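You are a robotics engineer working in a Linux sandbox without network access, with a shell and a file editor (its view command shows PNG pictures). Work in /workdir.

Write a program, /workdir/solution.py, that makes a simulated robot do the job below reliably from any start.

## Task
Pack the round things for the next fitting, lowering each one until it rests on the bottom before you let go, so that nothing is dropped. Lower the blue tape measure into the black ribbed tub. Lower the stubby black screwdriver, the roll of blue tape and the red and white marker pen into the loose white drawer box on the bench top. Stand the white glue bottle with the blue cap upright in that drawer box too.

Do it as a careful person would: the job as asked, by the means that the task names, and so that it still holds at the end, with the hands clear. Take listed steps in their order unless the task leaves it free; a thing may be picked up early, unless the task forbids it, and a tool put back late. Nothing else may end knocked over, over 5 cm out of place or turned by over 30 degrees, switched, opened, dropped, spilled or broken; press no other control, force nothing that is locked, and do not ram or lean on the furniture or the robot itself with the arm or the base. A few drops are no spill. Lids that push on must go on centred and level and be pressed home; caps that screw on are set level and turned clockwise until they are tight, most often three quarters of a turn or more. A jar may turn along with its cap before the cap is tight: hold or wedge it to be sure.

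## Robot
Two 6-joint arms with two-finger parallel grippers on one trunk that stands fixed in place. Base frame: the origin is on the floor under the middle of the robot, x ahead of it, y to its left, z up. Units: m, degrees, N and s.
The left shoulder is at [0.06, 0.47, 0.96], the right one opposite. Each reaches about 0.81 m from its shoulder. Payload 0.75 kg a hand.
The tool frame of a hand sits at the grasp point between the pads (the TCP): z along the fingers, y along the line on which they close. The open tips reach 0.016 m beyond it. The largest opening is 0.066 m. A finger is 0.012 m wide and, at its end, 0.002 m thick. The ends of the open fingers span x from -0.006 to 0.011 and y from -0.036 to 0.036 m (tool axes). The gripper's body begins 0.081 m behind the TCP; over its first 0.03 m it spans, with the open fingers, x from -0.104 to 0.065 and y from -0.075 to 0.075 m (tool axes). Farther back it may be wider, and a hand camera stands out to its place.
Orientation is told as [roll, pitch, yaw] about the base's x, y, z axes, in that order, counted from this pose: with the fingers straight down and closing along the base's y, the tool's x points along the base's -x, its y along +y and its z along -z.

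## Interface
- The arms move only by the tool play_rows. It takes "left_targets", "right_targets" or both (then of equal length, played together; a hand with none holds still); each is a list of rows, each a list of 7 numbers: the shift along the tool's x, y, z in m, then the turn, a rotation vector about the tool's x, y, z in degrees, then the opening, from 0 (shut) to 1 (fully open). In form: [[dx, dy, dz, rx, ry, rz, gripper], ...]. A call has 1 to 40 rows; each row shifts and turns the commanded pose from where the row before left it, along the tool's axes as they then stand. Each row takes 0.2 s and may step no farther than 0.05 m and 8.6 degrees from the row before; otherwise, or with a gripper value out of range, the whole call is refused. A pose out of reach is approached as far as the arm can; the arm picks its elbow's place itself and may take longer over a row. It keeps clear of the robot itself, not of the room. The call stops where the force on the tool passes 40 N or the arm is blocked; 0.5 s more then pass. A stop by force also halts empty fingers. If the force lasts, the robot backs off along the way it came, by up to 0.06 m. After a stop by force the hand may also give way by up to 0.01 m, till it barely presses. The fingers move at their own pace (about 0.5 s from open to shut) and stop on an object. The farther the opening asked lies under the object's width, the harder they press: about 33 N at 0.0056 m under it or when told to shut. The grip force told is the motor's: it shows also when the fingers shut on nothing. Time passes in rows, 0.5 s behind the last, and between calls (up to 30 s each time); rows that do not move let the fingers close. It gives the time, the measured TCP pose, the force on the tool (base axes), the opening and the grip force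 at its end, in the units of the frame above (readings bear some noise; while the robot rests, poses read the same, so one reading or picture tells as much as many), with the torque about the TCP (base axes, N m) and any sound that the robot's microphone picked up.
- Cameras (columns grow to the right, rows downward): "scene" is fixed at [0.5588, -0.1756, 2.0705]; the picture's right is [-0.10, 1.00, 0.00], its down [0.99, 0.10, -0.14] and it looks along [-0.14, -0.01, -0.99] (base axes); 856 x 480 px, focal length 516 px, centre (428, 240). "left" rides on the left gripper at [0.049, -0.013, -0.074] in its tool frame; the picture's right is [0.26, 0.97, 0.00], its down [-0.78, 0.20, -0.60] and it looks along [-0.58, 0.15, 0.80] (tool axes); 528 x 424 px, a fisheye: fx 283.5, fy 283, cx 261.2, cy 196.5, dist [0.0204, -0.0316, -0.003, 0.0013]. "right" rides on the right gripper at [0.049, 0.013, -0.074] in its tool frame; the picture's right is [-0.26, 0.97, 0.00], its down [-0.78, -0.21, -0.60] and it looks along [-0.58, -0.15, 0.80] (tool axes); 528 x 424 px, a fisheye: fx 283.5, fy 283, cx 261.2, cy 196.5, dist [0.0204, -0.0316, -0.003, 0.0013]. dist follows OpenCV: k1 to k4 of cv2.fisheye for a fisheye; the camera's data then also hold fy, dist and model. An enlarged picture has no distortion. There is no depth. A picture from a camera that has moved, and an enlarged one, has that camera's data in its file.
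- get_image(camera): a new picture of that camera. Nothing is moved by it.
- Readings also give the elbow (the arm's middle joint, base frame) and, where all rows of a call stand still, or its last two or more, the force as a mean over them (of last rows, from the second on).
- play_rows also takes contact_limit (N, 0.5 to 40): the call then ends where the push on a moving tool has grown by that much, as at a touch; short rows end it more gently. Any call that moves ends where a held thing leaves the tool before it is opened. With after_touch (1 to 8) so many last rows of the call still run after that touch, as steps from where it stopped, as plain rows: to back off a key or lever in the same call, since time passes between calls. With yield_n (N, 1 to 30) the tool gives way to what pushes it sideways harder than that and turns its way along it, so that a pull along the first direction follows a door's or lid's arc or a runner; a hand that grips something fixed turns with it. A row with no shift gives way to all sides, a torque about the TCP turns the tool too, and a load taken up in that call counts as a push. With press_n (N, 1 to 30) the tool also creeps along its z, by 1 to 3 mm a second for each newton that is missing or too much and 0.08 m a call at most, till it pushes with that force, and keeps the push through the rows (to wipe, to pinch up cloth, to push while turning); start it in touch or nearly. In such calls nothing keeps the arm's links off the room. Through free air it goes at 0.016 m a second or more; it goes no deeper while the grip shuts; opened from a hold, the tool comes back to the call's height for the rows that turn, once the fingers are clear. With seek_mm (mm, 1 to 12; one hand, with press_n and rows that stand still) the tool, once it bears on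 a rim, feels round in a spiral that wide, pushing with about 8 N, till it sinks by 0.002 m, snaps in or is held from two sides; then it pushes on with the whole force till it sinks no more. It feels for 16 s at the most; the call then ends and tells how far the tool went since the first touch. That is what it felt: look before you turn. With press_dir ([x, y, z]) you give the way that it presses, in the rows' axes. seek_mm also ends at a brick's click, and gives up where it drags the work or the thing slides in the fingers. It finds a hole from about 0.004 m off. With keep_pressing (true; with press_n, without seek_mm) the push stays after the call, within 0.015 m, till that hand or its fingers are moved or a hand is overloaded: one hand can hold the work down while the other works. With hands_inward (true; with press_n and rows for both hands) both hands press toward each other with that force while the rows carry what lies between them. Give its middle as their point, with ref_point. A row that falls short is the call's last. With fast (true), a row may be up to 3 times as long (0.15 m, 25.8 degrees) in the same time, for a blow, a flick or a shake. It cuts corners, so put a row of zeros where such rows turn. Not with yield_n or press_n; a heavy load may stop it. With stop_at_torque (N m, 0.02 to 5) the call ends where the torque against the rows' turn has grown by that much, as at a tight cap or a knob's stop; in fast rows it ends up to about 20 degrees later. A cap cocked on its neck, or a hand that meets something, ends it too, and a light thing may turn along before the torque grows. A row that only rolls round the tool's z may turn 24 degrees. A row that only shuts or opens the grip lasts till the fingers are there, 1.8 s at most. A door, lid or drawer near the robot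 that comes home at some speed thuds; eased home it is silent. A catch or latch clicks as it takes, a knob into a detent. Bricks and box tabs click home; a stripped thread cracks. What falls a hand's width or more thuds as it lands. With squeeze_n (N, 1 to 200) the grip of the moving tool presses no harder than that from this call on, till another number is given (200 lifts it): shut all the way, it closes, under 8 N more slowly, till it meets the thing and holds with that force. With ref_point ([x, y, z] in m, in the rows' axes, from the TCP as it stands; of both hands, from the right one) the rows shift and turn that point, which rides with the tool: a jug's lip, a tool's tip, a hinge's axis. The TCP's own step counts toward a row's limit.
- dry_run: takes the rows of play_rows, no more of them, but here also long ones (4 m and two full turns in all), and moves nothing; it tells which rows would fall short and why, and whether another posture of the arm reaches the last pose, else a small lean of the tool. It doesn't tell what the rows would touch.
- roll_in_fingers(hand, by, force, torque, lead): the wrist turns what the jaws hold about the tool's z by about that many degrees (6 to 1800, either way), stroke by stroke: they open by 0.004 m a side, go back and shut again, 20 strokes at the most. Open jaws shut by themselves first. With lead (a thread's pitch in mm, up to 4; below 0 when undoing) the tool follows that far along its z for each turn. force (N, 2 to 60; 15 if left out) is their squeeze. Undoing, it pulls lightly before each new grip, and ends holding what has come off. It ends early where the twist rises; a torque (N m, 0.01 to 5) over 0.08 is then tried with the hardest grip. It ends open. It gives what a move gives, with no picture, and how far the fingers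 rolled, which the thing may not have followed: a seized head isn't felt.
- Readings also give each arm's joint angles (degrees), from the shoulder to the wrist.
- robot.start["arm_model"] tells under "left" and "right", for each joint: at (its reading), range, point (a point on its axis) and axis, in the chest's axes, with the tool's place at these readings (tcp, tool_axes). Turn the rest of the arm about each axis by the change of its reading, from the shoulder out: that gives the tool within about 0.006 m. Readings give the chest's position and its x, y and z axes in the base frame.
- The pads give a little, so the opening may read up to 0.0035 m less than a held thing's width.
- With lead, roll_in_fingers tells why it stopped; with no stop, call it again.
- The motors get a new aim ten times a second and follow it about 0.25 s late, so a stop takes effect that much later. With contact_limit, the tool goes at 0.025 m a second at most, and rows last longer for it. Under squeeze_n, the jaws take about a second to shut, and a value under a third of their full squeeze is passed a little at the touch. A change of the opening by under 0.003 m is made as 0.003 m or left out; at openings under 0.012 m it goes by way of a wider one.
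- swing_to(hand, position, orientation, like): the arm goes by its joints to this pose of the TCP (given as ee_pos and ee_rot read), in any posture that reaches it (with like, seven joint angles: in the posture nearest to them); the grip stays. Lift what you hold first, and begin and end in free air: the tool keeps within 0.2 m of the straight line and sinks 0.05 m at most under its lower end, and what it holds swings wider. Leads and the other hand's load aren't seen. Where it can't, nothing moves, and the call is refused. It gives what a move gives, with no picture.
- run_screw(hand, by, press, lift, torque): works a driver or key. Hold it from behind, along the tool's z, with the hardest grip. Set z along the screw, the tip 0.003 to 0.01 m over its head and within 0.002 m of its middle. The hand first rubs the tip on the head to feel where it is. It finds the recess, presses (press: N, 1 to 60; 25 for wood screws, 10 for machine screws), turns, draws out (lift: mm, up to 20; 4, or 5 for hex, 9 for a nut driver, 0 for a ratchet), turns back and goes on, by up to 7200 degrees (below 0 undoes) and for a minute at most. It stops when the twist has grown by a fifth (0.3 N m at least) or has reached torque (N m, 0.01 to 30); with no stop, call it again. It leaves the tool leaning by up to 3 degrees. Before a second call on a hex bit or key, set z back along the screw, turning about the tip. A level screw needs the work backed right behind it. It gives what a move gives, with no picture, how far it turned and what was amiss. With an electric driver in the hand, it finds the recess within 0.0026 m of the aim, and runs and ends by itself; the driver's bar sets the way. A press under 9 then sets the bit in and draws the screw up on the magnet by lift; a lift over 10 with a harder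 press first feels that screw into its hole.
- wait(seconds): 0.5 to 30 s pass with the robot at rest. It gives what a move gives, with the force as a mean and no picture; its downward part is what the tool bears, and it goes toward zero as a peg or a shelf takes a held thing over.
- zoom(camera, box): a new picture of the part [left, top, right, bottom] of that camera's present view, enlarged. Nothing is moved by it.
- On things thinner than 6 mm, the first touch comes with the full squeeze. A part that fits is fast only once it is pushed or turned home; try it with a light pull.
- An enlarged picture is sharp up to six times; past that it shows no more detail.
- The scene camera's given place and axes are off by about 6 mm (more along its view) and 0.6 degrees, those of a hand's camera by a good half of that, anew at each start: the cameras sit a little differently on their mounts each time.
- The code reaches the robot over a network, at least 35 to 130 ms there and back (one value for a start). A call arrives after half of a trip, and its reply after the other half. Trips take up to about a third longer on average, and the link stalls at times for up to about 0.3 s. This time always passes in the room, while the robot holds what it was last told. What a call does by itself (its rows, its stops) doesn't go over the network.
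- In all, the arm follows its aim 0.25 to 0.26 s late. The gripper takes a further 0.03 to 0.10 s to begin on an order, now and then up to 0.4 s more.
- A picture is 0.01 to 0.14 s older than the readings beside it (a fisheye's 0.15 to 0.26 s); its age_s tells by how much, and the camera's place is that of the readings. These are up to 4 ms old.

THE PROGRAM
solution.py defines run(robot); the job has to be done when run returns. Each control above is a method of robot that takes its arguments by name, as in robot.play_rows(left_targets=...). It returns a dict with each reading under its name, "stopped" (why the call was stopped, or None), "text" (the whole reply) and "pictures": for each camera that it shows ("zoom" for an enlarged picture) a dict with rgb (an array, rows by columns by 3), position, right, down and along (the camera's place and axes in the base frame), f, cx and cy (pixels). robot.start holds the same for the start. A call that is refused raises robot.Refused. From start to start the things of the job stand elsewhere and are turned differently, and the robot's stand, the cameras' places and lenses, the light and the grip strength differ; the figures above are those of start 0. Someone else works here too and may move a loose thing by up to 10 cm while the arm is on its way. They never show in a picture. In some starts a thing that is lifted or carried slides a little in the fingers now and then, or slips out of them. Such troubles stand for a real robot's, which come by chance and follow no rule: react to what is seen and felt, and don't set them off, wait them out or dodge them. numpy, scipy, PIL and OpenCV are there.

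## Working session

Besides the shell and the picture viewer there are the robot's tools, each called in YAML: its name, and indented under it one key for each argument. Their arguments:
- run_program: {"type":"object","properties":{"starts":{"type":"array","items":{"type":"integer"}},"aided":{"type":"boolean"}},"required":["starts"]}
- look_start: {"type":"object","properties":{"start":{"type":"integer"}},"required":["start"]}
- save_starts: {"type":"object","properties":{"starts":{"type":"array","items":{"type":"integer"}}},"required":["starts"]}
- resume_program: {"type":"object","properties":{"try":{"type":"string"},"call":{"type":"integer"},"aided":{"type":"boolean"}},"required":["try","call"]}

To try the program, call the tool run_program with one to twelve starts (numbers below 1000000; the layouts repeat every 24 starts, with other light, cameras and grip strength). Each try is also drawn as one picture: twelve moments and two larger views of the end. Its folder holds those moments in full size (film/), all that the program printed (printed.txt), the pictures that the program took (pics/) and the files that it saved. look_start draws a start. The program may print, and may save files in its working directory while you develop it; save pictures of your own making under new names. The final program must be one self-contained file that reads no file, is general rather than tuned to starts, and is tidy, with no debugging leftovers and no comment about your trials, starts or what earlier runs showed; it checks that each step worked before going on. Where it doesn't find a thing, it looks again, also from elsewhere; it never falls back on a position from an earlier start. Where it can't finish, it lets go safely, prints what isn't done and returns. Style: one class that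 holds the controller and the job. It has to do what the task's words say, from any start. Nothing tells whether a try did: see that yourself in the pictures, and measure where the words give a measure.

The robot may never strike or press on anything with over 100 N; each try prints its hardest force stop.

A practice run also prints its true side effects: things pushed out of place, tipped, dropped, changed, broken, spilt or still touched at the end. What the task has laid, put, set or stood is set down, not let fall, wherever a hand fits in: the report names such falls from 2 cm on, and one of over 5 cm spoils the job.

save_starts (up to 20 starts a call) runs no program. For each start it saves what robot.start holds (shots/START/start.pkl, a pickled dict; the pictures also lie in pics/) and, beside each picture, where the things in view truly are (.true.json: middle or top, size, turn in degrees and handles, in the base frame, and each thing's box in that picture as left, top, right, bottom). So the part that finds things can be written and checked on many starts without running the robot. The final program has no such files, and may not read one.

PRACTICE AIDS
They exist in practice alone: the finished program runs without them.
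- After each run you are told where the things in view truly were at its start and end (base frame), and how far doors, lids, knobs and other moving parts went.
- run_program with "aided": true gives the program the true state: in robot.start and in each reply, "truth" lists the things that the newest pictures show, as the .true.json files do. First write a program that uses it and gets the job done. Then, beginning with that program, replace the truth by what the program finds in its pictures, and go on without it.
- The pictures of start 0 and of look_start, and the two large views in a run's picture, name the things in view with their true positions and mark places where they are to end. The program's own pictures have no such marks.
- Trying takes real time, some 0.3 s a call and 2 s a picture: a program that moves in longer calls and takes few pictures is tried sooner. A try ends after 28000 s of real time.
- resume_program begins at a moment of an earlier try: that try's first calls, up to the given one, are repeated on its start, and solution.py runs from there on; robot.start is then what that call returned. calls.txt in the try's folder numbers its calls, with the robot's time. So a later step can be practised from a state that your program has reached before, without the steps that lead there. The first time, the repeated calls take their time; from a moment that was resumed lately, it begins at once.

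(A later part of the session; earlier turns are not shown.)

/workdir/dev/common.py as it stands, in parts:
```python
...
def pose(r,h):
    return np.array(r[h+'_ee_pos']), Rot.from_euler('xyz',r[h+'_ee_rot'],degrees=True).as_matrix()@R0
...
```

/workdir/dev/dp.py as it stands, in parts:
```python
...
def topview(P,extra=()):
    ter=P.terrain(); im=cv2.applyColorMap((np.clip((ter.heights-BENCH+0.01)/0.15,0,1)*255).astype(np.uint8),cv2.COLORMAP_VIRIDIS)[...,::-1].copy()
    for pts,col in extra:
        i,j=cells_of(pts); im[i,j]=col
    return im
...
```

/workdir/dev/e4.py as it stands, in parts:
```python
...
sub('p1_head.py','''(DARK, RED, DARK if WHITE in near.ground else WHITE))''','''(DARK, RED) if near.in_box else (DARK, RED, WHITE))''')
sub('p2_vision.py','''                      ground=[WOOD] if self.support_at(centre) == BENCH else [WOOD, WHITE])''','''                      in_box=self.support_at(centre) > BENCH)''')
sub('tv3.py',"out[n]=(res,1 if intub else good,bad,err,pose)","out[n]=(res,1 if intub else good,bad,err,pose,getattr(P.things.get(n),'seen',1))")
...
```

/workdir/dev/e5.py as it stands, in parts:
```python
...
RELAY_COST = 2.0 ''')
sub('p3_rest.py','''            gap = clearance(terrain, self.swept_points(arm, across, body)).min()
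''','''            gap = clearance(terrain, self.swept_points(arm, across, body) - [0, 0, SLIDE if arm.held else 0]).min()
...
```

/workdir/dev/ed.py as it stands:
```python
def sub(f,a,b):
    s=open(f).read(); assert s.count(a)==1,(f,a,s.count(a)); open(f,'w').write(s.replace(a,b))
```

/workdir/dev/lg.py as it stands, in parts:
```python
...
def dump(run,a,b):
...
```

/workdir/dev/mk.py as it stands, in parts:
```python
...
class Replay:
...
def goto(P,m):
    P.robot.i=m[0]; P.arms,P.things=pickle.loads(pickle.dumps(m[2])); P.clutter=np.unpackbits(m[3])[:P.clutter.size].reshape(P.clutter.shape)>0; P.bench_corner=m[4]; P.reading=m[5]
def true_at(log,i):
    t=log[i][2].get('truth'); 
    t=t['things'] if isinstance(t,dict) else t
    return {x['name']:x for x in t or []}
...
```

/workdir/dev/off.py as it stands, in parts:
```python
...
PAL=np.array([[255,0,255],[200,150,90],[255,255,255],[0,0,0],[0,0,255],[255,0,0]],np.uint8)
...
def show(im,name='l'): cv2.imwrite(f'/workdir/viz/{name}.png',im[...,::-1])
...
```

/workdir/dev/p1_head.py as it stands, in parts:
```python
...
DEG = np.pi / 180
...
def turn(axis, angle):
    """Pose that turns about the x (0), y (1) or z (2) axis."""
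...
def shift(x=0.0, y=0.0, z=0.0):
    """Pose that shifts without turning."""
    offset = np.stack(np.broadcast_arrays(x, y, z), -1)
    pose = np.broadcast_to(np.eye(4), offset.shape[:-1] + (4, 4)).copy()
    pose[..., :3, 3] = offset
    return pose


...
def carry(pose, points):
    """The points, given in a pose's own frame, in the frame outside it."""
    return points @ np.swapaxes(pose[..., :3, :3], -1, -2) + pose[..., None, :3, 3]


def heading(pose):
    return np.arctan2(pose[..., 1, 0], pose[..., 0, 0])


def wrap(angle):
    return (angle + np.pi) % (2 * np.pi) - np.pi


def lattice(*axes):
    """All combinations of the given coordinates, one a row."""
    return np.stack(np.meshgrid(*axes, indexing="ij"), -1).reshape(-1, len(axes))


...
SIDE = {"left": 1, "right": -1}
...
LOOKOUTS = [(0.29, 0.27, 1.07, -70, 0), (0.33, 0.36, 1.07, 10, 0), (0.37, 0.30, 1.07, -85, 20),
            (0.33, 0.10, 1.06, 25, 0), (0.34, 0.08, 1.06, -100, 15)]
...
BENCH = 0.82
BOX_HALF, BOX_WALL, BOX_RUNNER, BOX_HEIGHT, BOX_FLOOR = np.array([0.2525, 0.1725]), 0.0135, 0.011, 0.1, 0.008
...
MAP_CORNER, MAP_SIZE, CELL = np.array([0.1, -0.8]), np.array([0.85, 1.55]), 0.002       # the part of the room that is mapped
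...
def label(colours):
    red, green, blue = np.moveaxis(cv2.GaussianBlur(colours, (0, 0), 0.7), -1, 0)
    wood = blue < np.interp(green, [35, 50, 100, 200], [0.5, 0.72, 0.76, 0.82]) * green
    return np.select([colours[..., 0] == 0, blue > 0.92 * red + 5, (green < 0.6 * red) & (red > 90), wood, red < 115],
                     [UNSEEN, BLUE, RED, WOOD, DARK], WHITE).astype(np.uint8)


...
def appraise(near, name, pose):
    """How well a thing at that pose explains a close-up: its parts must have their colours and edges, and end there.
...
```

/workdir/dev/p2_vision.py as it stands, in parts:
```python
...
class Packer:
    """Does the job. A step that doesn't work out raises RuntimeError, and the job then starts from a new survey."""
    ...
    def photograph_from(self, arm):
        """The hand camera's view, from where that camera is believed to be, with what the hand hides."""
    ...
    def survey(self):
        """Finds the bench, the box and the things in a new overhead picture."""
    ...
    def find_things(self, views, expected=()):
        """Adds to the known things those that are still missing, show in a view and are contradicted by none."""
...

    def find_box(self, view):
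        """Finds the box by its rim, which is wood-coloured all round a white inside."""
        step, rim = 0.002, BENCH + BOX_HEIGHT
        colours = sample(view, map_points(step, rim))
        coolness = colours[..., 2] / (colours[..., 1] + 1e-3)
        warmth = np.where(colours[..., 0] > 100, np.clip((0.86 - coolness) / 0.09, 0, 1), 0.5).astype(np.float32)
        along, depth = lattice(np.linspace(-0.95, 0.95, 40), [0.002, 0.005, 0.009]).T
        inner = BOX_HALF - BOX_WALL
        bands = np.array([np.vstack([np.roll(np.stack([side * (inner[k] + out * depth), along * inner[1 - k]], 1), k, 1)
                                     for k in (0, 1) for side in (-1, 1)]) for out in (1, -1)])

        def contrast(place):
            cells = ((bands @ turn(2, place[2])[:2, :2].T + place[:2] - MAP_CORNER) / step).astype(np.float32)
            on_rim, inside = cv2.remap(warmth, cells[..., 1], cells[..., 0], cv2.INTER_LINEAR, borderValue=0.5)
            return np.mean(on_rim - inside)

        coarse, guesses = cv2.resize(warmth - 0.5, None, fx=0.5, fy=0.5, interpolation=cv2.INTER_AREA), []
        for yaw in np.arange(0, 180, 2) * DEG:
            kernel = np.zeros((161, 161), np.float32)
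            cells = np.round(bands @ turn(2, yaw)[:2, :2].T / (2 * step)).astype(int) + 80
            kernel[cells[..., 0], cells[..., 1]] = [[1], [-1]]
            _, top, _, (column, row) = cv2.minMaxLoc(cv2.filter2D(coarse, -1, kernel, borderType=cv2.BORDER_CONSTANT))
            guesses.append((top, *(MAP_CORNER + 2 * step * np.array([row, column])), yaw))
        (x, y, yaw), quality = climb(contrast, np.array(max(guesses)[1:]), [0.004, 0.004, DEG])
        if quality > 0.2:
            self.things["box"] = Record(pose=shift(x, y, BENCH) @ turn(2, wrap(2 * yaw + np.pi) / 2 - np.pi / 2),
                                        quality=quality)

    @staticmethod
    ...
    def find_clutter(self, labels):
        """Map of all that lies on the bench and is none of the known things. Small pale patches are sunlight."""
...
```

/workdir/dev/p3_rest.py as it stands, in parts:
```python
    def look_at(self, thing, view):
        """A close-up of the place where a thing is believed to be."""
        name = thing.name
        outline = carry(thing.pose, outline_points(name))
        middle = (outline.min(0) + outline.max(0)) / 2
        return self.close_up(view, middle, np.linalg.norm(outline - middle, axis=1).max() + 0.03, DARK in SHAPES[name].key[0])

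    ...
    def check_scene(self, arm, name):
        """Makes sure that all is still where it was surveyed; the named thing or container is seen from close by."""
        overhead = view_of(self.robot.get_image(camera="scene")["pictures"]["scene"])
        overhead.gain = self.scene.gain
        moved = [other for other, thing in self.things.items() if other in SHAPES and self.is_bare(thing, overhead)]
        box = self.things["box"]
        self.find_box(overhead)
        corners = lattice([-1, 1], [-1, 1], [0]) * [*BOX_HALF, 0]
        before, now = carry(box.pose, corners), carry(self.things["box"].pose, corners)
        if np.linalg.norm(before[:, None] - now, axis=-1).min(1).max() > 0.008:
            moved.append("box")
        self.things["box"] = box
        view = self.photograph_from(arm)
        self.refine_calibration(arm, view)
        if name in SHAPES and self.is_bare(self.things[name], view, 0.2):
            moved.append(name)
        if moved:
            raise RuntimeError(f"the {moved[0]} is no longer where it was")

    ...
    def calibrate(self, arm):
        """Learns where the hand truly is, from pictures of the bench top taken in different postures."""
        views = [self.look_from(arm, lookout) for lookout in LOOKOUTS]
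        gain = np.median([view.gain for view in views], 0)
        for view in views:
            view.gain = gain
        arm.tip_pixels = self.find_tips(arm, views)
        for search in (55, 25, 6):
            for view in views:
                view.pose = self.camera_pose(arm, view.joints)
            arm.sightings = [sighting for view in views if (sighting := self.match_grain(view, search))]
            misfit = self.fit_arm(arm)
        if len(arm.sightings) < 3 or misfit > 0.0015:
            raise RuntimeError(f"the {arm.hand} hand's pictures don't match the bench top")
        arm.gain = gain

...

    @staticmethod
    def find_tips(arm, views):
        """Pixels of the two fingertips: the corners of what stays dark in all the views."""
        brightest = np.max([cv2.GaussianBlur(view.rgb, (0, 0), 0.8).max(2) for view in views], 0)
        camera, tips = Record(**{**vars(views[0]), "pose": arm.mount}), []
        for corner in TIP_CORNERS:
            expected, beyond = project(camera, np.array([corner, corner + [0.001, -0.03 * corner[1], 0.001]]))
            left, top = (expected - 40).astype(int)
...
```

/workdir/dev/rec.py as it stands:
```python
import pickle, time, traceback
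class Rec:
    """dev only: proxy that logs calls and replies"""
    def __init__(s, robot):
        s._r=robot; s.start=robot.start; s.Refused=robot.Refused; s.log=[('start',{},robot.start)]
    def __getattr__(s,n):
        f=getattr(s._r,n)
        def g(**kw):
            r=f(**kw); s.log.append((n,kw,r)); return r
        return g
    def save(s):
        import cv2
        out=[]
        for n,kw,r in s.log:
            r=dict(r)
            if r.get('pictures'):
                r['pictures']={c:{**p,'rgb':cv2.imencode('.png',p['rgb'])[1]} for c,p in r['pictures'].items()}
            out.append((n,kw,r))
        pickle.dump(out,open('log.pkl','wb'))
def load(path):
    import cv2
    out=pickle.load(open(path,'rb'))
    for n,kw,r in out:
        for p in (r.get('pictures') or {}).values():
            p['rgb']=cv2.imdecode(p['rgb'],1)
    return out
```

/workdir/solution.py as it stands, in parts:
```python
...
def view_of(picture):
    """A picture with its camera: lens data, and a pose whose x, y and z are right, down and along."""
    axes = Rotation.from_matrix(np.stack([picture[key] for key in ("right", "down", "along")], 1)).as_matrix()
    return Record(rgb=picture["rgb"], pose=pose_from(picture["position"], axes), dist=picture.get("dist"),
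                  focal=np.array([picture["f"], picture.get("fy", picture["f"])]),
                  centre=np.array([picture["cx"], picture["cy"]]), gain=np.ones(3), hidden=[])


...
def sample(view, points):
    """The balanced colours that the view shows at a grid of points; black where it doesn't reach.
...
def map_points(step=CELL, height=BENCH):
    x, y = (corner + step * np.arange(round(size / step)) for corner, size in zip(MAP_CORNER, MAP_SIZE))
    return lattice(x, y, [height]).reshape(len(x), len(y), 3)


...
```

View /workdir/viz/l.png

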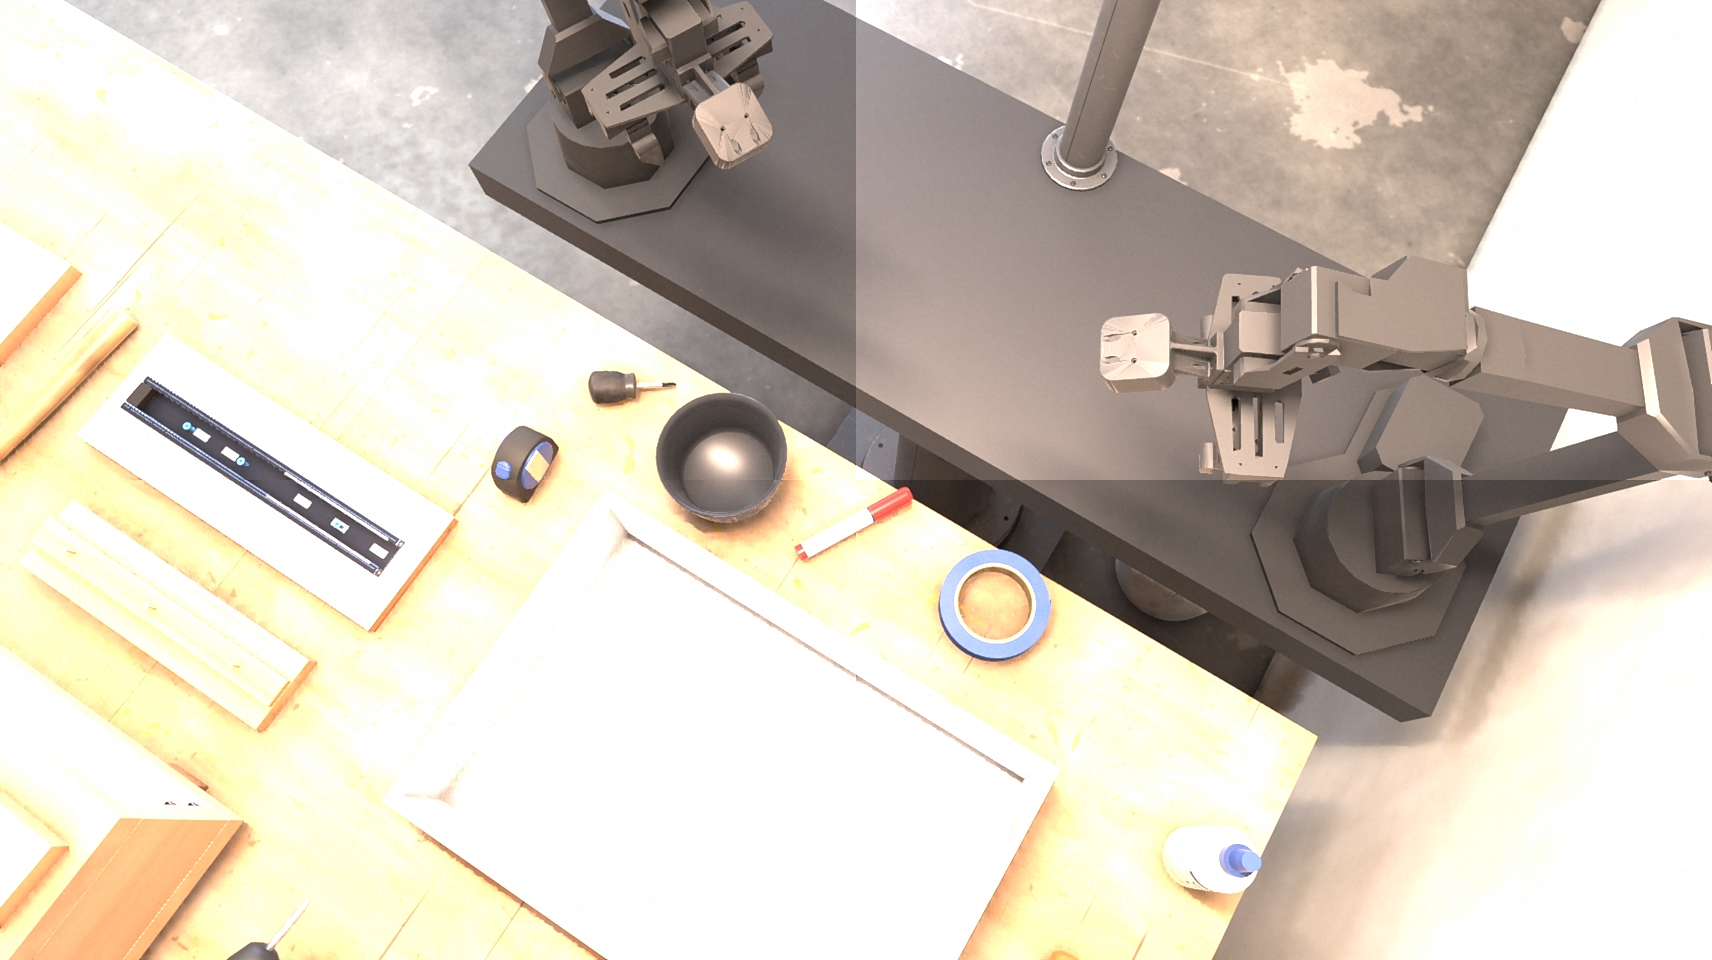

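```bash
cd /workdir/runs/020_start179; cat solution.py | head -30; cat printed.txt | head -30; cat calls.txt | head -20; ls pics; cd /workdir/dev; cat tv2.py; python - <<'E'
import pickle,glob,numpy as np
from off import *
rows=[]
for f in glob.glob('/workdir/shots/*/start.pkl'):
    s=pickle.load(open(f,'rb')); v=view_of(s['pictures']['scene']); c=sample(v,map_points(0.005)[40:120,60:260])-1
    c=c[c[...,0]>0]; rows.append((float(np.median(c[:,2])),float((c[:,0]>250).mean()),float((c[:,1]>250).mean()),f.split('/')[-2]))
rows.sort(); print(len(rows),[(round(a),round(b,2),round(c,2),d) for a,b,c,d in rows[:4]+rows[-12:]])
E
```

```text
import numpy as np, cv2
def run(robot):
    ims=[robot.start['pictures']['scene']['rgb']]
    for box in ([0,0,428,240],[428,240,856,480],[200,240,414,360]):
        ims.append(robot.zoom(camera='scene',box=box)['pictures']['zoom']['rgb'])
    ims+=[robot.start['pictures'][h]['rgb'] for h in ('left','right')]
    ims=[cv2.resize(i,(570,320),interpolation=cv2.INTER_AREA) for i in ims]
    cv2.imwrite('ov.png',np.vstack([np.hstack(ims[k:k+2]) for k in (0,2,4)])[...,::-1])
1 0.1 s zoom
2 0.2 s zoom
3 0.3 s zoom
000_left.json
000_left.png
000_right.json
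000_right.png
000_scene.json
000_scene.png
001_zoom.json
001_zoom.png
002_zoom.json
002_zoom.png
003_zoom.json
003_zoom.png
from off import *
from multiprocessing import Pool
cv2.setNumThreads(1)
def lowres(i):
    st=pickle.load(open(f'/workdir/shots/{i}/start.pkl','rb')); P=Packer(Record(start=st))
    def ph():
        v=view_of(st['pictures']['scene']); v.gain=balance(sample(v,map_points(0.005)[20:120])); return v
    P.photograph_scene=ph
    return P
def arm_mask(P):
    """pixels hidden by arms"""
    m=np.zeros(P.scene.rgb.shape[:2],np.uint8)
    for arm in P.arms.values():
        t=P.read_tool(arm.hand); pts=P.swept_points(arm,t[None],P.body_points(None,0.066))[0]
        for u in project(P.scene,pts): cv2.circle(m,(int(u[0]),int(u[1])),8,1,-1)
    return m
def one(i):
    P=lowres(i); T=truth(i); t=time.time()
    try: P.survey()
    except RuntimeError as e: return i,str(e)
    if 'box' not in P.things: return i,'no box'
    m=arm_mask(P); out={'t':time.time()-t,'box':P.things['box'].quality}
    for n in SHAPES:
        if NM[n] not in T: continue
        c=np.array(T[NM[n]]['centre']); pose=shift(c[0],c[1],BENCH)@turn(2,T[NM[n]]['yaw']*DEG)@SHAPES[n].rests[0]
        u=project(P.scene,carry(pose,outline_points(n))).astype(int); hid=m[u[:,1].clip(0,479),u[:,0].clip(0,855)].mean()
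        near=lambda th: th.way==0 and np.linalg.norm(th.pose[:2,3]-c[:2])<0.04
        good=max([th.quality for th in P.candidates if th.name==n and near(th)],default=0)
        bad=max([th.quality for th in P.candidates if th.name==n and not near(th)],default=0)
        res='ok' if n in P.things and near(P.things[n]) else 'WRONG' if n in P.things else 'miss'
        out[n]=(res,good,bad,hid,pose)
    return i,out
if __name__=='__main__':
    ids=list(map(int,sys.argv[1:])) or range(100,200)
    R=dict(Pool(2).map(one,ids)); pickle.dump(R,open('cache/tv2.pkl','wb'))
    for i,o in R.items():
        if isinstance(o,str): print(i,o)
    R={i:o for i,o in R.items() if not isinstance(o,str)}
    print('time',np.mean([o['t'] for o in R.values()]),'box',np.sort([o['box'] for o in R.values()])[:5].round(2))
    for n in SHAPES:
        vis=[(i,*o[n]) for i,o in R.items() if n in o and o[n][3]<0.05]
        print(n,len(vis),'good pct',np.percentile([v[2] for v in vis],[0,5,50]).round(2),'bad pct',np.percentile([o[n][2] for o in R.values() if n in o],[50,95,100]).round(2),
          'fails',[(v[0],v[1],round(float(v[2]),2)) for v in vis if v[1]!='ok'],'wrong while hidden',[i for i,o in R.items() if n in o and o[n][3]>=0.05 and o[n][0]=='WRONG'])
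140 [(69, 0.0, 0.0, '154'), (86, 0.0, 0.0, '180'), (89, 0.0, 0.0, '122'), (91, 0.0, 0.0, '185'), (142, 0.29, 0.2, '27'), (142, 0.32, 0.03, '182'), (142, 0.34, 0.18, '32'), (143, 0.45, 0.21, '168'), (144, 0.44, 0.12, '128'), (145, 0.42, 0.11, '18'), (147, 0.3, 0.07, '143'), (151, 0.48, 0.27, '111'), (154, 0.43, 0.2, '124'), (157, 0.6, 0.28, '109'), (163, 0.4, 0.03, '134'), (245, 0.9, 0.84, '179')]
```

```bash
cd /workdir/dev; head -30 /workdir/runs/021_start179/notes.txt | cut -c1-150; ls -la /workdir/runs/021_start179/log.pkl; cat > b179.py <<'E'
from mk import *
import rec
raw=pickle.load(open('/workdir/runs/021_start179/log.pkl','rb'))[:70]
pickle.dump(raw,open('/workdir/dev/cache/log179.pkl','wb'))
marks=pickle.load(open('/workdir/runs/021_start179/marks.pkl','rb'))[:4]; pickle.dump(marks,open('/workdir/dev/cache/marks179.pkl','wb'))
print([(m[0],m[1]) for m in marks], [(i,n,k.get('camera')) for i,(n,k,r) in enumerate(raw) if n=='get_image'])
for h,a in marks[1][2][0].items(): print(h,a.errors.round(1),[len(s.points) for s in a.sightings])
E
python b179.py
```

```text
[9 8s] survey {}
[31 55s] !! search box
[53 96s] !! search tub
[75 169s] !! search the tub can't be found
[79 169s] survey {}
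[79 169s] !! search box
[101 228s] !! search tub
[123 300s] !! search the tub can't be found
[127 300s] survey {}
[127 300s] !! search box
[149 369s] !! search tub
[171 441s] !! search the tub can't be found
[175 441s] survey {}
[175 441s] !! search box
[197 499s] !! search tub
[219 572s] !! search the tub can't be found
[223 572s] survey {}
[223 572s] !! search box
[245 638s] !! search tub
[267 710s] !! search the tub can't be found
[271 710s] survey {}
[271 710s] !! search box
[293 768s] plan screwdriver right box cost 10.5 lean 14 [ 0.603 -0.407  0.849] [ 0.554 -0.344  0.844]
[300 810s] descended [ 1.  -0.7  4.3] [12.4, -0.8, 12.9]
[303 815s] !! pick_up the fingers haven't closed on the screwdriver as they should
[309 822s] survey {}
[309 822s] !! search box
[331 866s] plan screwdriver right box cost 10.1 lean 0 [ 0.603 -0.402  0.849] [ 0.543 -0.322  0.844]
[335 901s] !! check_scene the screwdriver is no longer where it was
[335 901s] !! pick_up the screwdriver is no longer where it was
-rw-r--r-- 1 agent agent 287385531 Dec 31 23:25 /workdir/runs/021_start179/log.pkl
[(5, 'survey'), (75, 'survey'), (123, 'survey'), (171, 'survey')] [(10, 'get_image', 'left'), (12, 'get_image', 'left'), (14, 'get_image', 'left'), (16, 'get_image', 'left'), (18, 'get_image', 'left'), (21, 'get_image', 'right'), (23, 'get_image', 'right'), (25, 'get_image', 'right'), (27, 'get_image', 'right'), (29, 'get_image', 'right'), (32, 'get_image', 'left'), (34, 'get_image', 'left'), (36, 'get_image', 'left'), (38, 'get_image', 'left'), (40, 'get_image', 'left'), (43, 'get_image', 'right'), (45, 'get_image', 'right'), (47, 'get_image', 'right'), (49, 'get_image', 'right'), (51, 'get_image', 'right'), (54, 'get_image', 'left'), (56, 'get_image', 'left'), (58, 'get_image', 'left'), (60, 'get_image',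 'left'), (62, 'get_image', 'left'), (65, 'get_image', 'right'), (67, 'get_image', 'right'), (69, 'get_image', 'right')]
left [ 0.6 -0.2  0.3 -0.9 -0.1 -0.6 -0.5 -0.1 -1.1 -1.2 -0.1 -0.3  0.8 -0.1  0.1  0.1] [152, 152, 41, 76, 35]
right [-0.4 -0.1  0.4  0.4 -0.2 -0.1  0.3 -0.5 -1.1  0.1 -0.1  0.1  0.6 -0.4  0.2  0.2] [100, 183, 51, 54, 49]
```

```bash
cd /workdir/dev; cat > e6.py <<'E'
from ed import sub
sub('p2_vision.py','''        for view in views:
            if "box" not in self.things:
                self.find_box(view)
        if "box" not in self.things:
            return
''','''        if box := self.things.get("box") or self.find_box(views):
            self.things["box"] = box
        else:
            return
''')
sub('p2_vision.py','''    def find_box(self, view):
        """Finds the box by its rim, which is wood-coloured all round a white inside."""
        step, rim = 0.002, BENCH + BOX_HEIGHT
        colours = sample(view, map_points(step, rim))
        coolness = colours[..., 2] / (colours[..., 1] + 1e-3)
        warmth = np.where(colours[..., 0] > 100, np.clip((0.86 - coolness) / 0.09, 0, 1), 0.5).astype(np.float32)
''','''    @staticmethod
    def find_box(views):
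        """The box, found by its rim, which is wood-coloured all round a white inside; None if the views don't show it."""
        colours = np.array([sample(view, map_points(CELL, BENCH + BOX_HEIGHT)) for view in views])
        coolness, lit = colours[..., 2] / (colours[..., 1] + 1e-3), colours[..., 0] > 100
        warmth = (np.clip((0.815 - coolness) / 0.09, -0.5, 0.5) * lit).sum(0) / lit.sum(0).clip(1).astype(np.float32)
''')
sub('p2_vision.py','''+ place[:2] - MAP_CORNER) / step).astype(np.float32)
            on_rim, inside = cv2.remap(warmth, cells[..., 1], cells[..., 0], cv2.INTER_LINEAR, borderValue=0.5)''','''+ place[:2] - MAP_CORNER) / CELL).astype(np.float32)
            on_rim, inside = cv2.remap(warmth, cells[..., 1], cells[..., 0], cv2.INTER_LINEAR)''')
sub('p2_vision.py','cv2.resize(warmth - 0.5, None','cv2.resize(warmth, None')
sub('p2_vision.py','.T / (2 * step))','.T / (2 * CELL))')
sub('p2_vision.py','MAP_CORNER + 2 * step *','MAP_CORNER + 2 * CELL *')
sub('p2_vision.py','''        if quality > 0.2:
            self.things["box"] = Record(pose=shift(x, y, BENCH) @ turn(2, wrap(2 * yaw + np.pi) / 2 - np.pi / 2),
                                        quality=quality)
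''','''        return Record(pose=shift(x, y, BENCH) @ turn(2, yaw), quality=quality) if quality > 0.3 else None
''')
sub('p3_rest.py','''        box = self.things["box"]
        self.find_box(overhead)
        corners = lattice([-1, 1], [-1, 1], [0]) * [*BOX_HALF, 0]
        before, now = carry(box.pose, corners), carry(self.things["box"].pose, corners)
        if np.linalg.norm(before[:, None] - now, axis=-1).min(1).max() > 0.008:
            moved.append("box")
        self.things["box"] = box
''','''        if box := self.find_box([overhead]):
            corners = lattice([-1, 1], [-1, 1], [0]) * [*BOX_HALF, 0]
            before, now = carry(self.things["box"].pose, corners), carry(box.pose, corners)
            if np.linalg.norm(before[:, None] - now, axis=-1).min(1).max() > 0.008:
                moved.append("box")
''')
E
python e6.py; cat > c179.py <<'E'
from mk import *
log=load('cache/log179.pkl'); marks=pickle.load(open('cache/marks179.pkl','rb'))
P=Packer(Replay(log)); P.survey(); print(P.things.keys(),P.bench_corner[:2,3],heading(P.bench_corner)/DEG)
corner=P.bench_corner; goto(P,marks[1]); P.things={}; P.robot.i=31; views=[]
for h in SIDE: views+=[P.photograph_from(P.arms[h]) for _ in LOOKOUTS]
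T=true_at(log,0); print({n:(t['centre'],t['yaw']) for n,t in T.items()})
for vs in ([P.scene],views,[P.scene]+views,views[:5],views[5:]):
    b=P.find_box(vs); print(b and (b.pose[:2,3],heading(b.pose)/DEG,b.quality))
P.find_things([P.scene]+views)
print({n:(t.pose[:3,3],round(t.quality,2)) for n,t in P.things.items()})
for t in sorted(P.candidates,key=lambda t:(t.name,-t.quality)):
    if t.quality>0.55 or t.name=='tub' and t.quality>0.35: print(t.name[:6],t.pose[:2,3],'%.2f'%t.quality,'%.2f'%appraise(P.look_at(t,P.scene),t.name,t.pose).bare,end=' | ')
im=np.clip(sample(P.scene,map_points()),0,255).astype(np.uint8); L=label(sample(P.scene,map_points())); cl=P.find_clutter(L)
from dp import topview
P.clutter=cl
show(np.vstack([np.hstack([im,PAL[L]]),np.hstack([topview(P),np.clip(sample(views[3],map_points()),0,255).astype(np.uint8)])]))
E
python c179.py
```

```text
dict_keys([]) [0.097 0.741] 0.25
{'tape measure': ([0.439, -0.319, 0.853], 6.0), 'ribbed tub': ([0.331, -0.136, 0.855], -14.0), 'stubby screwdriver': ([0.304, -0.279, 0.836], 128.0), 'drawer box': ([0.6, 0.05, 0.87], -90.0), 'masking tape': ([0.308, 0.177, 0.832], -146.0), 'marker pen': ([0.309, 0.01, 0.829], 151.0), 'glue bottle': ([0.42, 0.462, 0.902], 123.0), 'glue bottle cap': ([0.42, 0.462, 0.976], 123.0)}
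None
(array([0.614, 0.046]), np.float64(89.5), np.float32(0.42551816))
(array([0.614, 0.046]), np.float64(89.43750000000001), np.float32(0.36661047))
None
(array([0.613, 0.044]), np.float64(89.68749999999999), np.float32(0.5511923))
{'box': (array([0.614, 0.046, 0.82 ]), np.float32(0.37)), 'tape roll': (array([0.321, 0.177, 0.82 ]), np.float64(0.92)), 'glue bottle': (array([0.676, 0.631, 0.848]), np.float64(0.56))}
glue b [0.435 0.461] 0.82 0.46 | glue b [0.435 0.46 ] 0.81 0.45 | glue b [0.676 0.631] 0.56 0.00 | marker [0.32  0.005] 0.85 0.51 | marker [0.32  0.005] 0.84 0.50 | marker [0.321 0.005] 0.76 0.51 | marker [0.319 0.006] 0.65 0.51 | screwd [ 0.313 -0.284] 0.78 0.66 | screwd [ 0.314 -0.283] 0.77 0.66 | screwd [ 0.314 -0.283] 0.72 0.66 | screwd [ 0.491 -0.207] 0.65 0.02 | screwd [ 0.397 -0.13 ] 0.62 0.62 | screwd [ 0.487 -0.208] 0.56 0.01 | screwd [ 0.421 -0.173] 0.55 0.61 | tape m [ 0.451 -0.324] 0.90 0.59 | tape m [ 0.452 -0.326] 0.86 0.58 | tape m [ 0.451 -0.324] 0.69 0.78 | tape m [ 0.453 -0.326] 0.67 0.78 | tape m [ 0.453 -0.326] 0.67 0.78 | tape m [ 0.453 -0.326] 0.67 0.78 | tape m [ 0.451 -0.328] 0.64 0.59 | tape r [0.321 0.177] 0.92 0.10 | tape r [0.32  0.173] 0.91 0.03 | tape r [0.32  0.176] 0.91 0.07 | tape r [0.321 0.175] 0.88 0.05 | tape r [0.32  0.173] 0.87 0.03 | tape r [0.32  0.172] 0.86 0.05 | tape r [0.322 0.174] 0.76 0.06 | tub [ 0.343 -0.146] 0.74 0.75 | tub [ 0.342 -0.133] 0.71 0.75 | tub [ 0.343 -0.141] 0.71 0.75 | tub [ 0.343 -0.14 ] 0.70 0.75 | tub [ 0.342 -0.145] 0.68 0.75 | tub [ 0.343 -0.14 ] 0.68 0.75 | tub [ 0.343 -0.14 ] 0.67 0.75 | tub [ 0.342 -0.141] 0.65 0.75 | tub [0.166 0.399] 0.57 0.45 | tub [0.212 0.036] 0.50 0.50 | tub [ 0.207 -0.044] 0.49 0.57 | tub [ 0.21  -0.219] 0.48 0.85 | tub [0.208 0.204] 0.47 0.36 | tub [ 0.332 -0.114]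 0.46 0.85 | tub [ 0.196 -0.233] 0.41 0.82 | tub [ 0.357 -0.176] 0.37 0.79 | 
```

View /workdir/viz/l.png

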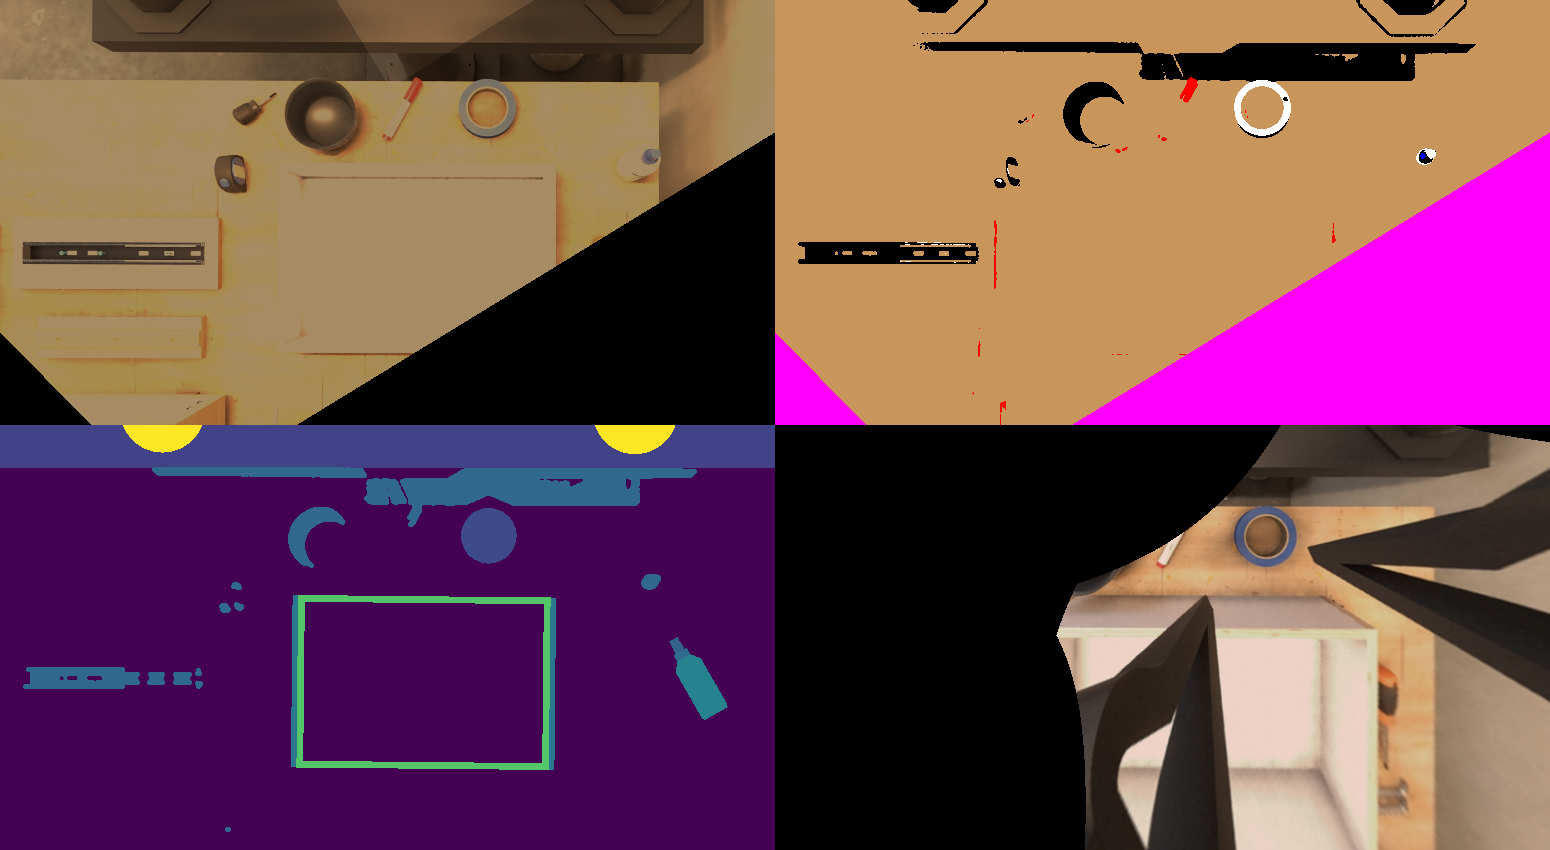

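save_starts:
  starts: [200,201,202,203,204,205,206,207,208,209,210,211,212,213,214,215,216,217,218,219]

```text
shots/200: start.pkl, pics/000_scene.true.json, pics/000_right.true.json, pics/000_left.true.json
shots/201: start.pkl, pics/000_scene.true.json, pics/000_right.true.json, pics/000_left.true.json
shots/202: start.pkl, pics/000_scene.true.json, pics/000_right.true.json, pics/000_left.true.json
shots/203: start.pkl, pics/000_scene.true.json, pics/000_right.true.json, pics/000_left.true.json
shots/204: start.pkl, pics/000_scene.true.json, pics/000_right.true.json, pics/000_left.true.json
shots/205: start.pkl, pics/000_scene.true.json, pics/000_right.true.json, pics/000_left.true.json
shots/206: start.pkl, pics/000_scene.true.json, pics/000_right.true.json, pics/000_left.true.json
shots/207: start.pkl, pics/000_scene.true.json, pics/000_right.true.json, pics/000_left.true.json
shots/208: start.pkl, pics/000_scene.true.json, pics/000_right.true.json, pics/000_left.true.json
shots/209: start.pkl, pics/000_scene.true.json, pics/000_right.true.json, pics/000_left.true.json
shots/210: start.pkl, pics/000_scene.true.json, pics/000_right.true.json, pics/000_left.true.json
shots/211: start.pkl, pics/000_scene.true.json, pics/000_right.true.json, pics/000_left.true.json
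shots/212: start.pkl, pics/000_scene.true.json, pics/000_right.true.json, pics/000_left.true.json
shots/213: start.pkl, pics/000_scene.true.json, pics/000_right.true.json, pics/000_left.true.json
shots/214: start.pkl, pics/000_scene.true.json, pics/000_right.true.json, pics/000_left.true.json
shots/215: start.pkl, pics/000_scene.true.json, pics/000_right.true.json, pics/000_left.true.json
shots/216: start.pkl, pics/000_scene.true.json, pics/000_right.true.json, pics/000_left.true.json
shots/217: start.pkl, pics/000_scene.true.json, pics/000_right.true.json, pics/000_left.true.json
shots/218: start.pkl, pics/000_scene.true.json, pics/000_right.true.json, pics/000_left.true.json
shots/219: start.pkl, pics/000_scene.true.json, pics/000_right.true.json, pics/000_left.true.json
```

save_starts:
  starts: [220,221,222,223,224,225,226,227,228,229,230,231,232,233,234,235,236,237,238,239]

```text
shots/220: start.pkl, pics/000_scene.true.json, pics/000_right.true.json, pics/000_left.true.json
shots/221: start.pkl, pics/000_scene.true.json, pics/000_right.true.json, pics/000_left.true.json
shots/222: start.pkl, pics/000_scene.true.json, pics/000_right.true.json, pics/000_left.true.json
shots/223: start.pkl, pics/000_scene.true.json, pics/000_right.true.json, pics/000_left.true.json
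shots/224: start.pkl, pics/000_scene.true.json, pics/000_right.true.json, pics/000_left.true.json
shots/225: start.pkl, pics/000_scene.true.json, pics/000_right.true.json, pics/000_left.true.json
shots/226: start.pkl, pics/000_scene.true.json, pics/000_right.true.json, pics/000_left.true.json
shots/227: start.pkl, pics/000_scene.true.json, pics/000_right.true.json, pics/000_left.true.json
shots/228: start.pkl, pics/000_scene.true.json, pics/000_right.true.json, pics/000_left.true.json
shots/229: start.pkl, pics/000_scene.true.json, pics/000_right.true.json, pics/000_left.true.json
shots/230: start.pkl, pics/000_scene.true.json, pics/000_right.true.json, pics/000_left.true.json
shots/231: start.pkl, pics/000_scene.true.json, pics/000_right.true.json, pics/000_left.true.json
shots/232: start.pkl, pics/000_scene.true.json, pics/000_right.true.json, pics/000_left.true.json
shots/233: start.pkl, pics/000_scene.true.json, pics/000_right.true.json, pics/000_left.true.json
shots/234: start.pkl, pics/000_scene.true.json, pics/000_right.true.json, pics/000_left.true.json
shots/235: start.pkl, pics/000_scene.true.json, pics/000_right.true.json, pics/000_left.true.json
shots/236: start.pkl, pics/000_scene.true.json, pics/000_right.true.json, pics/000_left.true.json
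shots/237: start.pkl, pics/000_scene.true.json, pics/000_right.true.json, pics/000_left.true.json
shots/238: start.pkl, pics/000_scene.true.json, pics/000_right.true.json, pics/000_left.true.json
shots/239: start.pkl, pics/000_scene.true.json, pics/000_right.true.json, pics/000_left.true.json
```

save_starts:
  starts: [240,241,242,243,244,245,246,247,248,249,250,251,252,253,254,255,256,257,258,259]

```text
shots/240: start.pkl, pics/000_scene.true.json, pics/000_right.true.json, pics/000_left.true.json
shots/241: start.pkl, pics/000_scene.true.json, pics/000_right.true.json, pics/000_left.true.json
shots/242: start.pkl, pics/000_scene.true.json, pics/000_right.true.json, pics/000_left.true.json
shots/243: start.pkl, pics/000_scene.true.json, pics/000_right.true.json, pics/000_left.true.json
shots/244: start.pkl, pics/000_scene.true.json, pics/000_right.true.json, pics/000_left.true.json
shots/245: start.pkl, pics/000_scene.true.json, pics/000_right.true.json, pics/000_left.true.json
shots/246: start.pkl, pics/000_scene.true.json, pics/000_right.true.json, pics/000_left.true.json
shots/247: start.pkl, pics/000_scene.true.json, pics/000_right.true.json, pics/000_left.true.json
shots/248: start.pkl, pics/000_scene.true.json, pics/000_right.true.json, pics/000_left.true.json
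shots/249: start.pkl, pics/000_scene.true.json, pics/000_right.true.json, pics/000_left.true.json
shots/250: start.pkl, pics/000_scene.true.json, pics/000_right.true.json, pics/000_left.true.json
shots/251: start.pkl, pics/000_scene.true.json, pics/000_right.true.json, pics/000_left.true.json
shots/252: start.pkl, pics/000_scene.true.json, pics/000_right.true.json, pics/000_left.true.json
shots/253: start.pkl, pics/000_scene.true.json, pics/000_right.true.json, pics/000_left.true.json
shots/254: start.pkl, pics/000_scene.true.json, pics/000_right.true.json, pics/000_left.true.json
shots/255: start.pkl, pics/000_scene.true.json, pics/000_right.true.json, pics/000_left.true.json
shots/256: start.pkl, pics/000_scene.true.json, pics/000_right.true.json, pics/000_left.true.json
shots/257: start.pkl, pics/000_scene.true.json, pics/000_right.true.json, pics/000_left.true.json
shots/258: start.pkl, pics/000_scene.true.json, pics/000_right.true.json, pics/000_left.true.json
shots/259: start.pkl, pics/000_scene.true.json, pics/000_right.true.json, pics/000_left.true.json
```

save_starts:
  starts: [260,261,262,263,264,265,266,267,268,269,270,271,272,273,274,275,276,277,278,279]

```text
shots/260: start.pkl, pics/000_scene.true.json, pics/000_right.true.json, pics/000_left.true.json
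shots/261: start.pkl, pics/000_scene.true.json, pics/000_right.true.json, pics/000_left.true.json
shots/262: start.pkl, pics/000_scene.true.json, pics/000_right.true.json, pics/000_left.true.json
shots/263: start.pkl, pics/000_scene.true.json, pics/000_right.true.json, pics/000_left.true.json
shots/264: start.pkl, pics/000_scene.true.json, pics/000_right.true.json, pics/000_left.true.json
shots/265: start.pkl, pics/000_scene.true.json, pics/000_right.true.json, pics/000_left.true.json
shots/266: start.pkl, pics/000_scene.true.json, pics/000_right.true.json, pics/000_left.true.json
shots/267: start.pkl, pics/000_scene.true.json, pics/000_right.true.json, pics/000_left.true.json
shots/268: start.pkl, pics/000_scene.true.json, pics/000_right.true.json, pics/000_left.true.json
shots/269: start.pkl, pics/000_scene.true.json, pics/000_right.true.json, pics/000_left.true.json
shots/270: start.pkl, pics/000_scene.true.json, pics/000_right.true.json, pics/000_left.true.json
shots/271: start.pkl, pics/000_scene.true.json, pics/000_right.true.json, pics/000_left.true.json
shots/272: start.pkl, pics/000_scene.true.json, pics/000_right.true.json, pics/000_left.true.json
shots/273: start.pkl, pics/000_scene.true.json, pics/000_right.true.json, pics/000_left.true.json
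shots/274: start.pkl, pics/000_scene.true.json, pics/000_right.true.json, pics/000_left.true.json
shots/275: start.pkl, pics/000_scene.true.json, pics/000_right.true.json, pics/000_left.true.json
shots/276: start.pkl, pics/000_scene.true.json, pics/000_right.true.json, pics/000_left.true.json
shots/277: start.pkl, pics/000_scene.true.json, pics/000_right.true.json, pics/000_left.true.json
shots/278: start.pkl, pics/000_scene.true.json, pics/000_right.true.json, pics/000_left.true.json
shots/279: start.pkl, pics/000_scene.true.json, pics/000_right.true.json, pics/000_left.true.json
```

save_starts:
  starts: [280,281,282,283,284,285,286,287,288,289,290,291,292,293,294,295,296,297,298,299]

```text
shots/280: start.pkl, pics/000_scene.true.json, pics/000_right.true.json, pics/000_left.true.json
shots/281: start.pkl, pics/000_scene.true.json, pics/000_right.true.json, pics/000_left.true.json
shots/282: start.pkl, pics/000_scene.true.json, pics/000_right.true.json, pics/000_left.true.json
shots/283: start.pkl, pics/000_scene.true.json, pics/000_right.true.json, pics/000_left.true.json
shots/284: start.pkl, pics/000_scene.true.json, pics/000_right.true.json, pics/000_left.true.json
shots/285: start.pkl, pics/000_scene.true.json, pics/000_right.true.json, pics/000_left.true.json
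shots/286: start.pkl, pics/000_scene.true.json, pics/000_right.true.json, pics/000_left.true.json
shots/287: start.pkl, pics/000_scene.true.json, pics/000_right.true.json, pics/000_left.true.json
shots/288: start.pkl, pics/000_scene.true.json, pics/000_right.true.json, pics/000_left.true.json
shots/289: start.pkl, pics/000_scene.true.json, pics/000_right.true.json, pics/000_left.true.json
shots/290: start.pkl, pics/000_scene.true.json, pics/000_right.true.json, pics/000_left.true.json
shots/291: start.pkl, pics/000_scene.true.json, pics/000_right.true.json, pics/000_left.true.json
shots/292: start.pkl, pics/000_scene.true.json, pics/000_right.true.json, pics/000_left.true.json
shots/293: start.pkl, pics/000_scene.true.json, pics/000_right.true.json, pics/000_left.true.json
shots/294: start.pkl, pics/000_scene.true.json, pics/000_right.true.json, pics/000_left.true.json
shots/295: start.pkl, pics/000_scene.true.json, pics/000_right.true.json, pics/000_left.true.json
shots/296: start.pkl, pics/000_scene.true.json, pics/000_right.true.json, pics/000_left.true.json
shots/297: start.pkl, pics/000_scene.true.json, pics/000_right.true.json, pics/000_left.true.json
shots/298: start.pkl, pics/000_scene.true.json, pics/000_right.true.json, pics/000_left.true.json
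shots/299: start.pkl, pics/000_scene.true.json, pics/000_right.true.json, pics/000_left.true.json
```

save_starts:
  starts: [300,301,302,303,304,305,306,307,308,309,310,311,312,313,314,315,316,317,318,319]

```text
shots/300: start.pkl, pics/000_scene.true.json, pics/000_right.true.json, pics/000_left.true.json
shots/301: start.pkl, pics/000_scene.true.json, pics/000_right.true.json, pics/000_left.true.json
shots/302: start.pkl, pics/000_scene.true.json, pics/000_right.true.json, pics/000_left.true.json
shots/303: start.pkl, pics/000_scene.true.json, pics/000_right.true.json, pics/000_left.true.json
shots/304: start.pkl, pics/000_scene.true.json, pics/000_right.true.json, pics/000_left.true.json
shots/305: start.pkl, pics/000_scene.true.json, pics/000_right.true.json, pics/000_left.true.json
shots/306: start.pkl, pics/000_scene.true.json, pics/000_right.true.json, pics/000_left.true.json
shots/307: start.pkl, pics/000_scene.true.json, pics/000_right.true.json, pics/000_left.true.json
shots/308: start.pkl, pics/000_scene.true.json, pics/000_right.true.json, pics/000_left.true.json
shots/309: start.pkl, pics/000_scene.true.json, pics/000_right.true.json, pics/000_left.true.json
shots/310: start.pkl, pics/000_scene.true.json, pics/000_right.true.json, pics/000_left.true.json
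shots/311: start.pkl, pics/000_scene.true.json, pics/000_right.true.json, pics/000_left.true.json
shots/312: start.pkl, pics/000_scene.true.json, pics/000_right.true.json, pics/000_left.true.json
shots/313: start.pkl, pics/000_scene.true.json, pics/000_right.true.json, pics/000_left.true.json
shots/314: start.pkl, pics/000_scene.true.json, pics/000_right.true.json, pics/000_left.true.json
shots/315: start.pkl, pics/000_scene.true.json, pics/000_right.true.json, pics/000_left.true.json
shots/316: start.pkl, pics/000_scene.true.json, pics/000_right.true.json, pics/000_left.true.json
shots/317: start.pkl, pics/000_scene.true.json, pics/000_right.true.json, pics/000_left.true.json
shots/318: start.pkl, pics/000_scene.true.json, pics/000_right.true.json, pics/000_left.true.json
shots/319: start.pkl, pics/000_scene.true.json, pics/000_right.true.json, pics/000_left.true.json
```

save_starts:
  starts: [320,321,322,323,324,325,326,327,328,329,330,331,332,333,334,335,336,337,338,339]

```text
shots/320: start.pkl, pics/000_scene.true.json, pics/000_right.true.json, pics/000_left.true.json
shots/321: start.pkl, pics/000_scene.true.json, pics/000_right.true.json, pics/000_left.true.json
shots/322: start.pkl, pics/000_scene.true.json, pics/000_right.true.json, pics/000_left.true.json
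shots/323: start.pkl, pics/000_scene.true.json, pics/000_right.true.json, pics/000_left.true.json
shots/324: start.pkl, pics/000_scene.true.json, pics/000_right.true.json, pics/000_left.true.json
shots/325: start.pkl, pics/000_scene.true.json, pics/000_right.true.json, pics/000_left.true.json
shots/326: start.pkl, pics/000_scene.true.json, pics/000_right.true.json, pics/000_left.true.json
shots/327: start.pkl, pics/000_scene.true.json, pics/000_right.true.json, pics/000_left.true.json
shots/328: start.pkl, pics/000_scene.true.json, pics/000_right.true.json, pics/000_left.true.json
shots/329: start.pkl, pics/000_scene.true.json, pics/000_right.true.json, pics/000_left.true.json
shots/330: start.pkl, pics/000_scene.true.json, pics/000_right.true.json, pics/000_left.true.json
shots/331: start.pkl, pics/000_scene.true.json, pics/000_right.true.json, pics/000_left.true.json
shots/332: start.pkl, pics/000_scene.true.json, pics/000_right.true.json, pics/000_left.true.json
shots/333: start.pkl, pics/000_scene.true.json, pics/000_right.true.json, pics/000_left.true.json
shots/334: start.pkl, pics/000_scene.true.json, pics/000_right.true.json, pics/000_left.true.json
shots/335: start.pkl, pics/000_scene.true.json, pics/000_right.true.json, pics/000_left.true.json
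shots/336: start.pkl, pics/000_scene.true.json, pics/000_right.true.json, pics/000_left.true.json
shots/337: start.pkl, pics/000_scene.true.json, pics/000_right.true.json, pics/000_left.true.json
shots/338: start.pkl, pics/000_scene.true.json, pics/000_right.true.json, pics/000_left.true.json
shots/339: start.pkl, pics/000_scene.true.json, pics/000_right.true.json, pics/000_left.true.json
```

save_starts:
  starts: [340,341,342,343,344,345,346,347,348,349,350,351,352,353,354,355,356,357,358,359]

```text
shots/340: start.pkl, pics/000_scene.true.json, pics/000_right.true.json, pics/000_left.true.json
shots/341: start.pkl, pics/000_scene.true.json, pics/000_right.true.json, pics/000_left.true.json
shots/342: start.pkl, pics/000_scene.true.json, pics/000_right.true.json, pics/000_left.true.json
shots/343: start.pkl, pics/000_scene.true.json, pics/000_right.true.json, pics/000_left.true.json
shots/344: start.pkl, pics/000_scene.true.json, pics/000_right.true.json, pics/000_left.true.json
shots/345: start.pkl, pics/000_scene.true.json, pics/000_right.true.json, pics/000_left.true.json
shots/346: start.pkl, pics/000_scene.true.json, pics/000_right.true.json, pics/000_left.true.json
shots/347: start.pkl, pics/000_scene.true.json, pics/000_right.true.json, pics/000_left.true.json
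shots/348: start.pkl, pics/000_scene.true.json, pics/000_right.true.json, pics/000_left.true.json
shots/349: start.pkl, pics/000_scene.true.json, pics/000_right.true.json, pics/000_left.true.json
shots/350: start.pkl, pics/000_scene.true.json, pics/000_right.true.json, pics/000_left.true.json
shots/351: start.pkl, pics/000_scene.true.json, pics/000_right.true.json, pics/000_left.true.json
shots/352: start.pkl, pics/000_scene.true.json, pics/000_right.true.json, pics/000_left.true.json
shots/353: start.pkl, pics/000_scene.true.json, pics/000_right.true.json, pics/000_left.true.json
shots/354: start.pkl, pics/000_scene.true.json, pics/000_right.true.json, pics/000_left.true.json
shots/355: start.pkl, pics/000_scene.true.json, pics/000_right.true.json, pics/000_left.true.json
shots/356: start.pkl, pics/000_scene.true.json, pics/000_right.true.json, pics/000_left.true.json
shots/357: start.pkl, pics/000_scene.true.json, pics/000_right.true.json, pics/000_left.true.json
shots/358: start.pkl, pics/000_scene.true.json, pics/000_right.true.json, pics/000_left.true.json
shots/359: start.pkl, pics/000_scene.true.json, pics/000_right.true.json, pics/000_left.true.json
```

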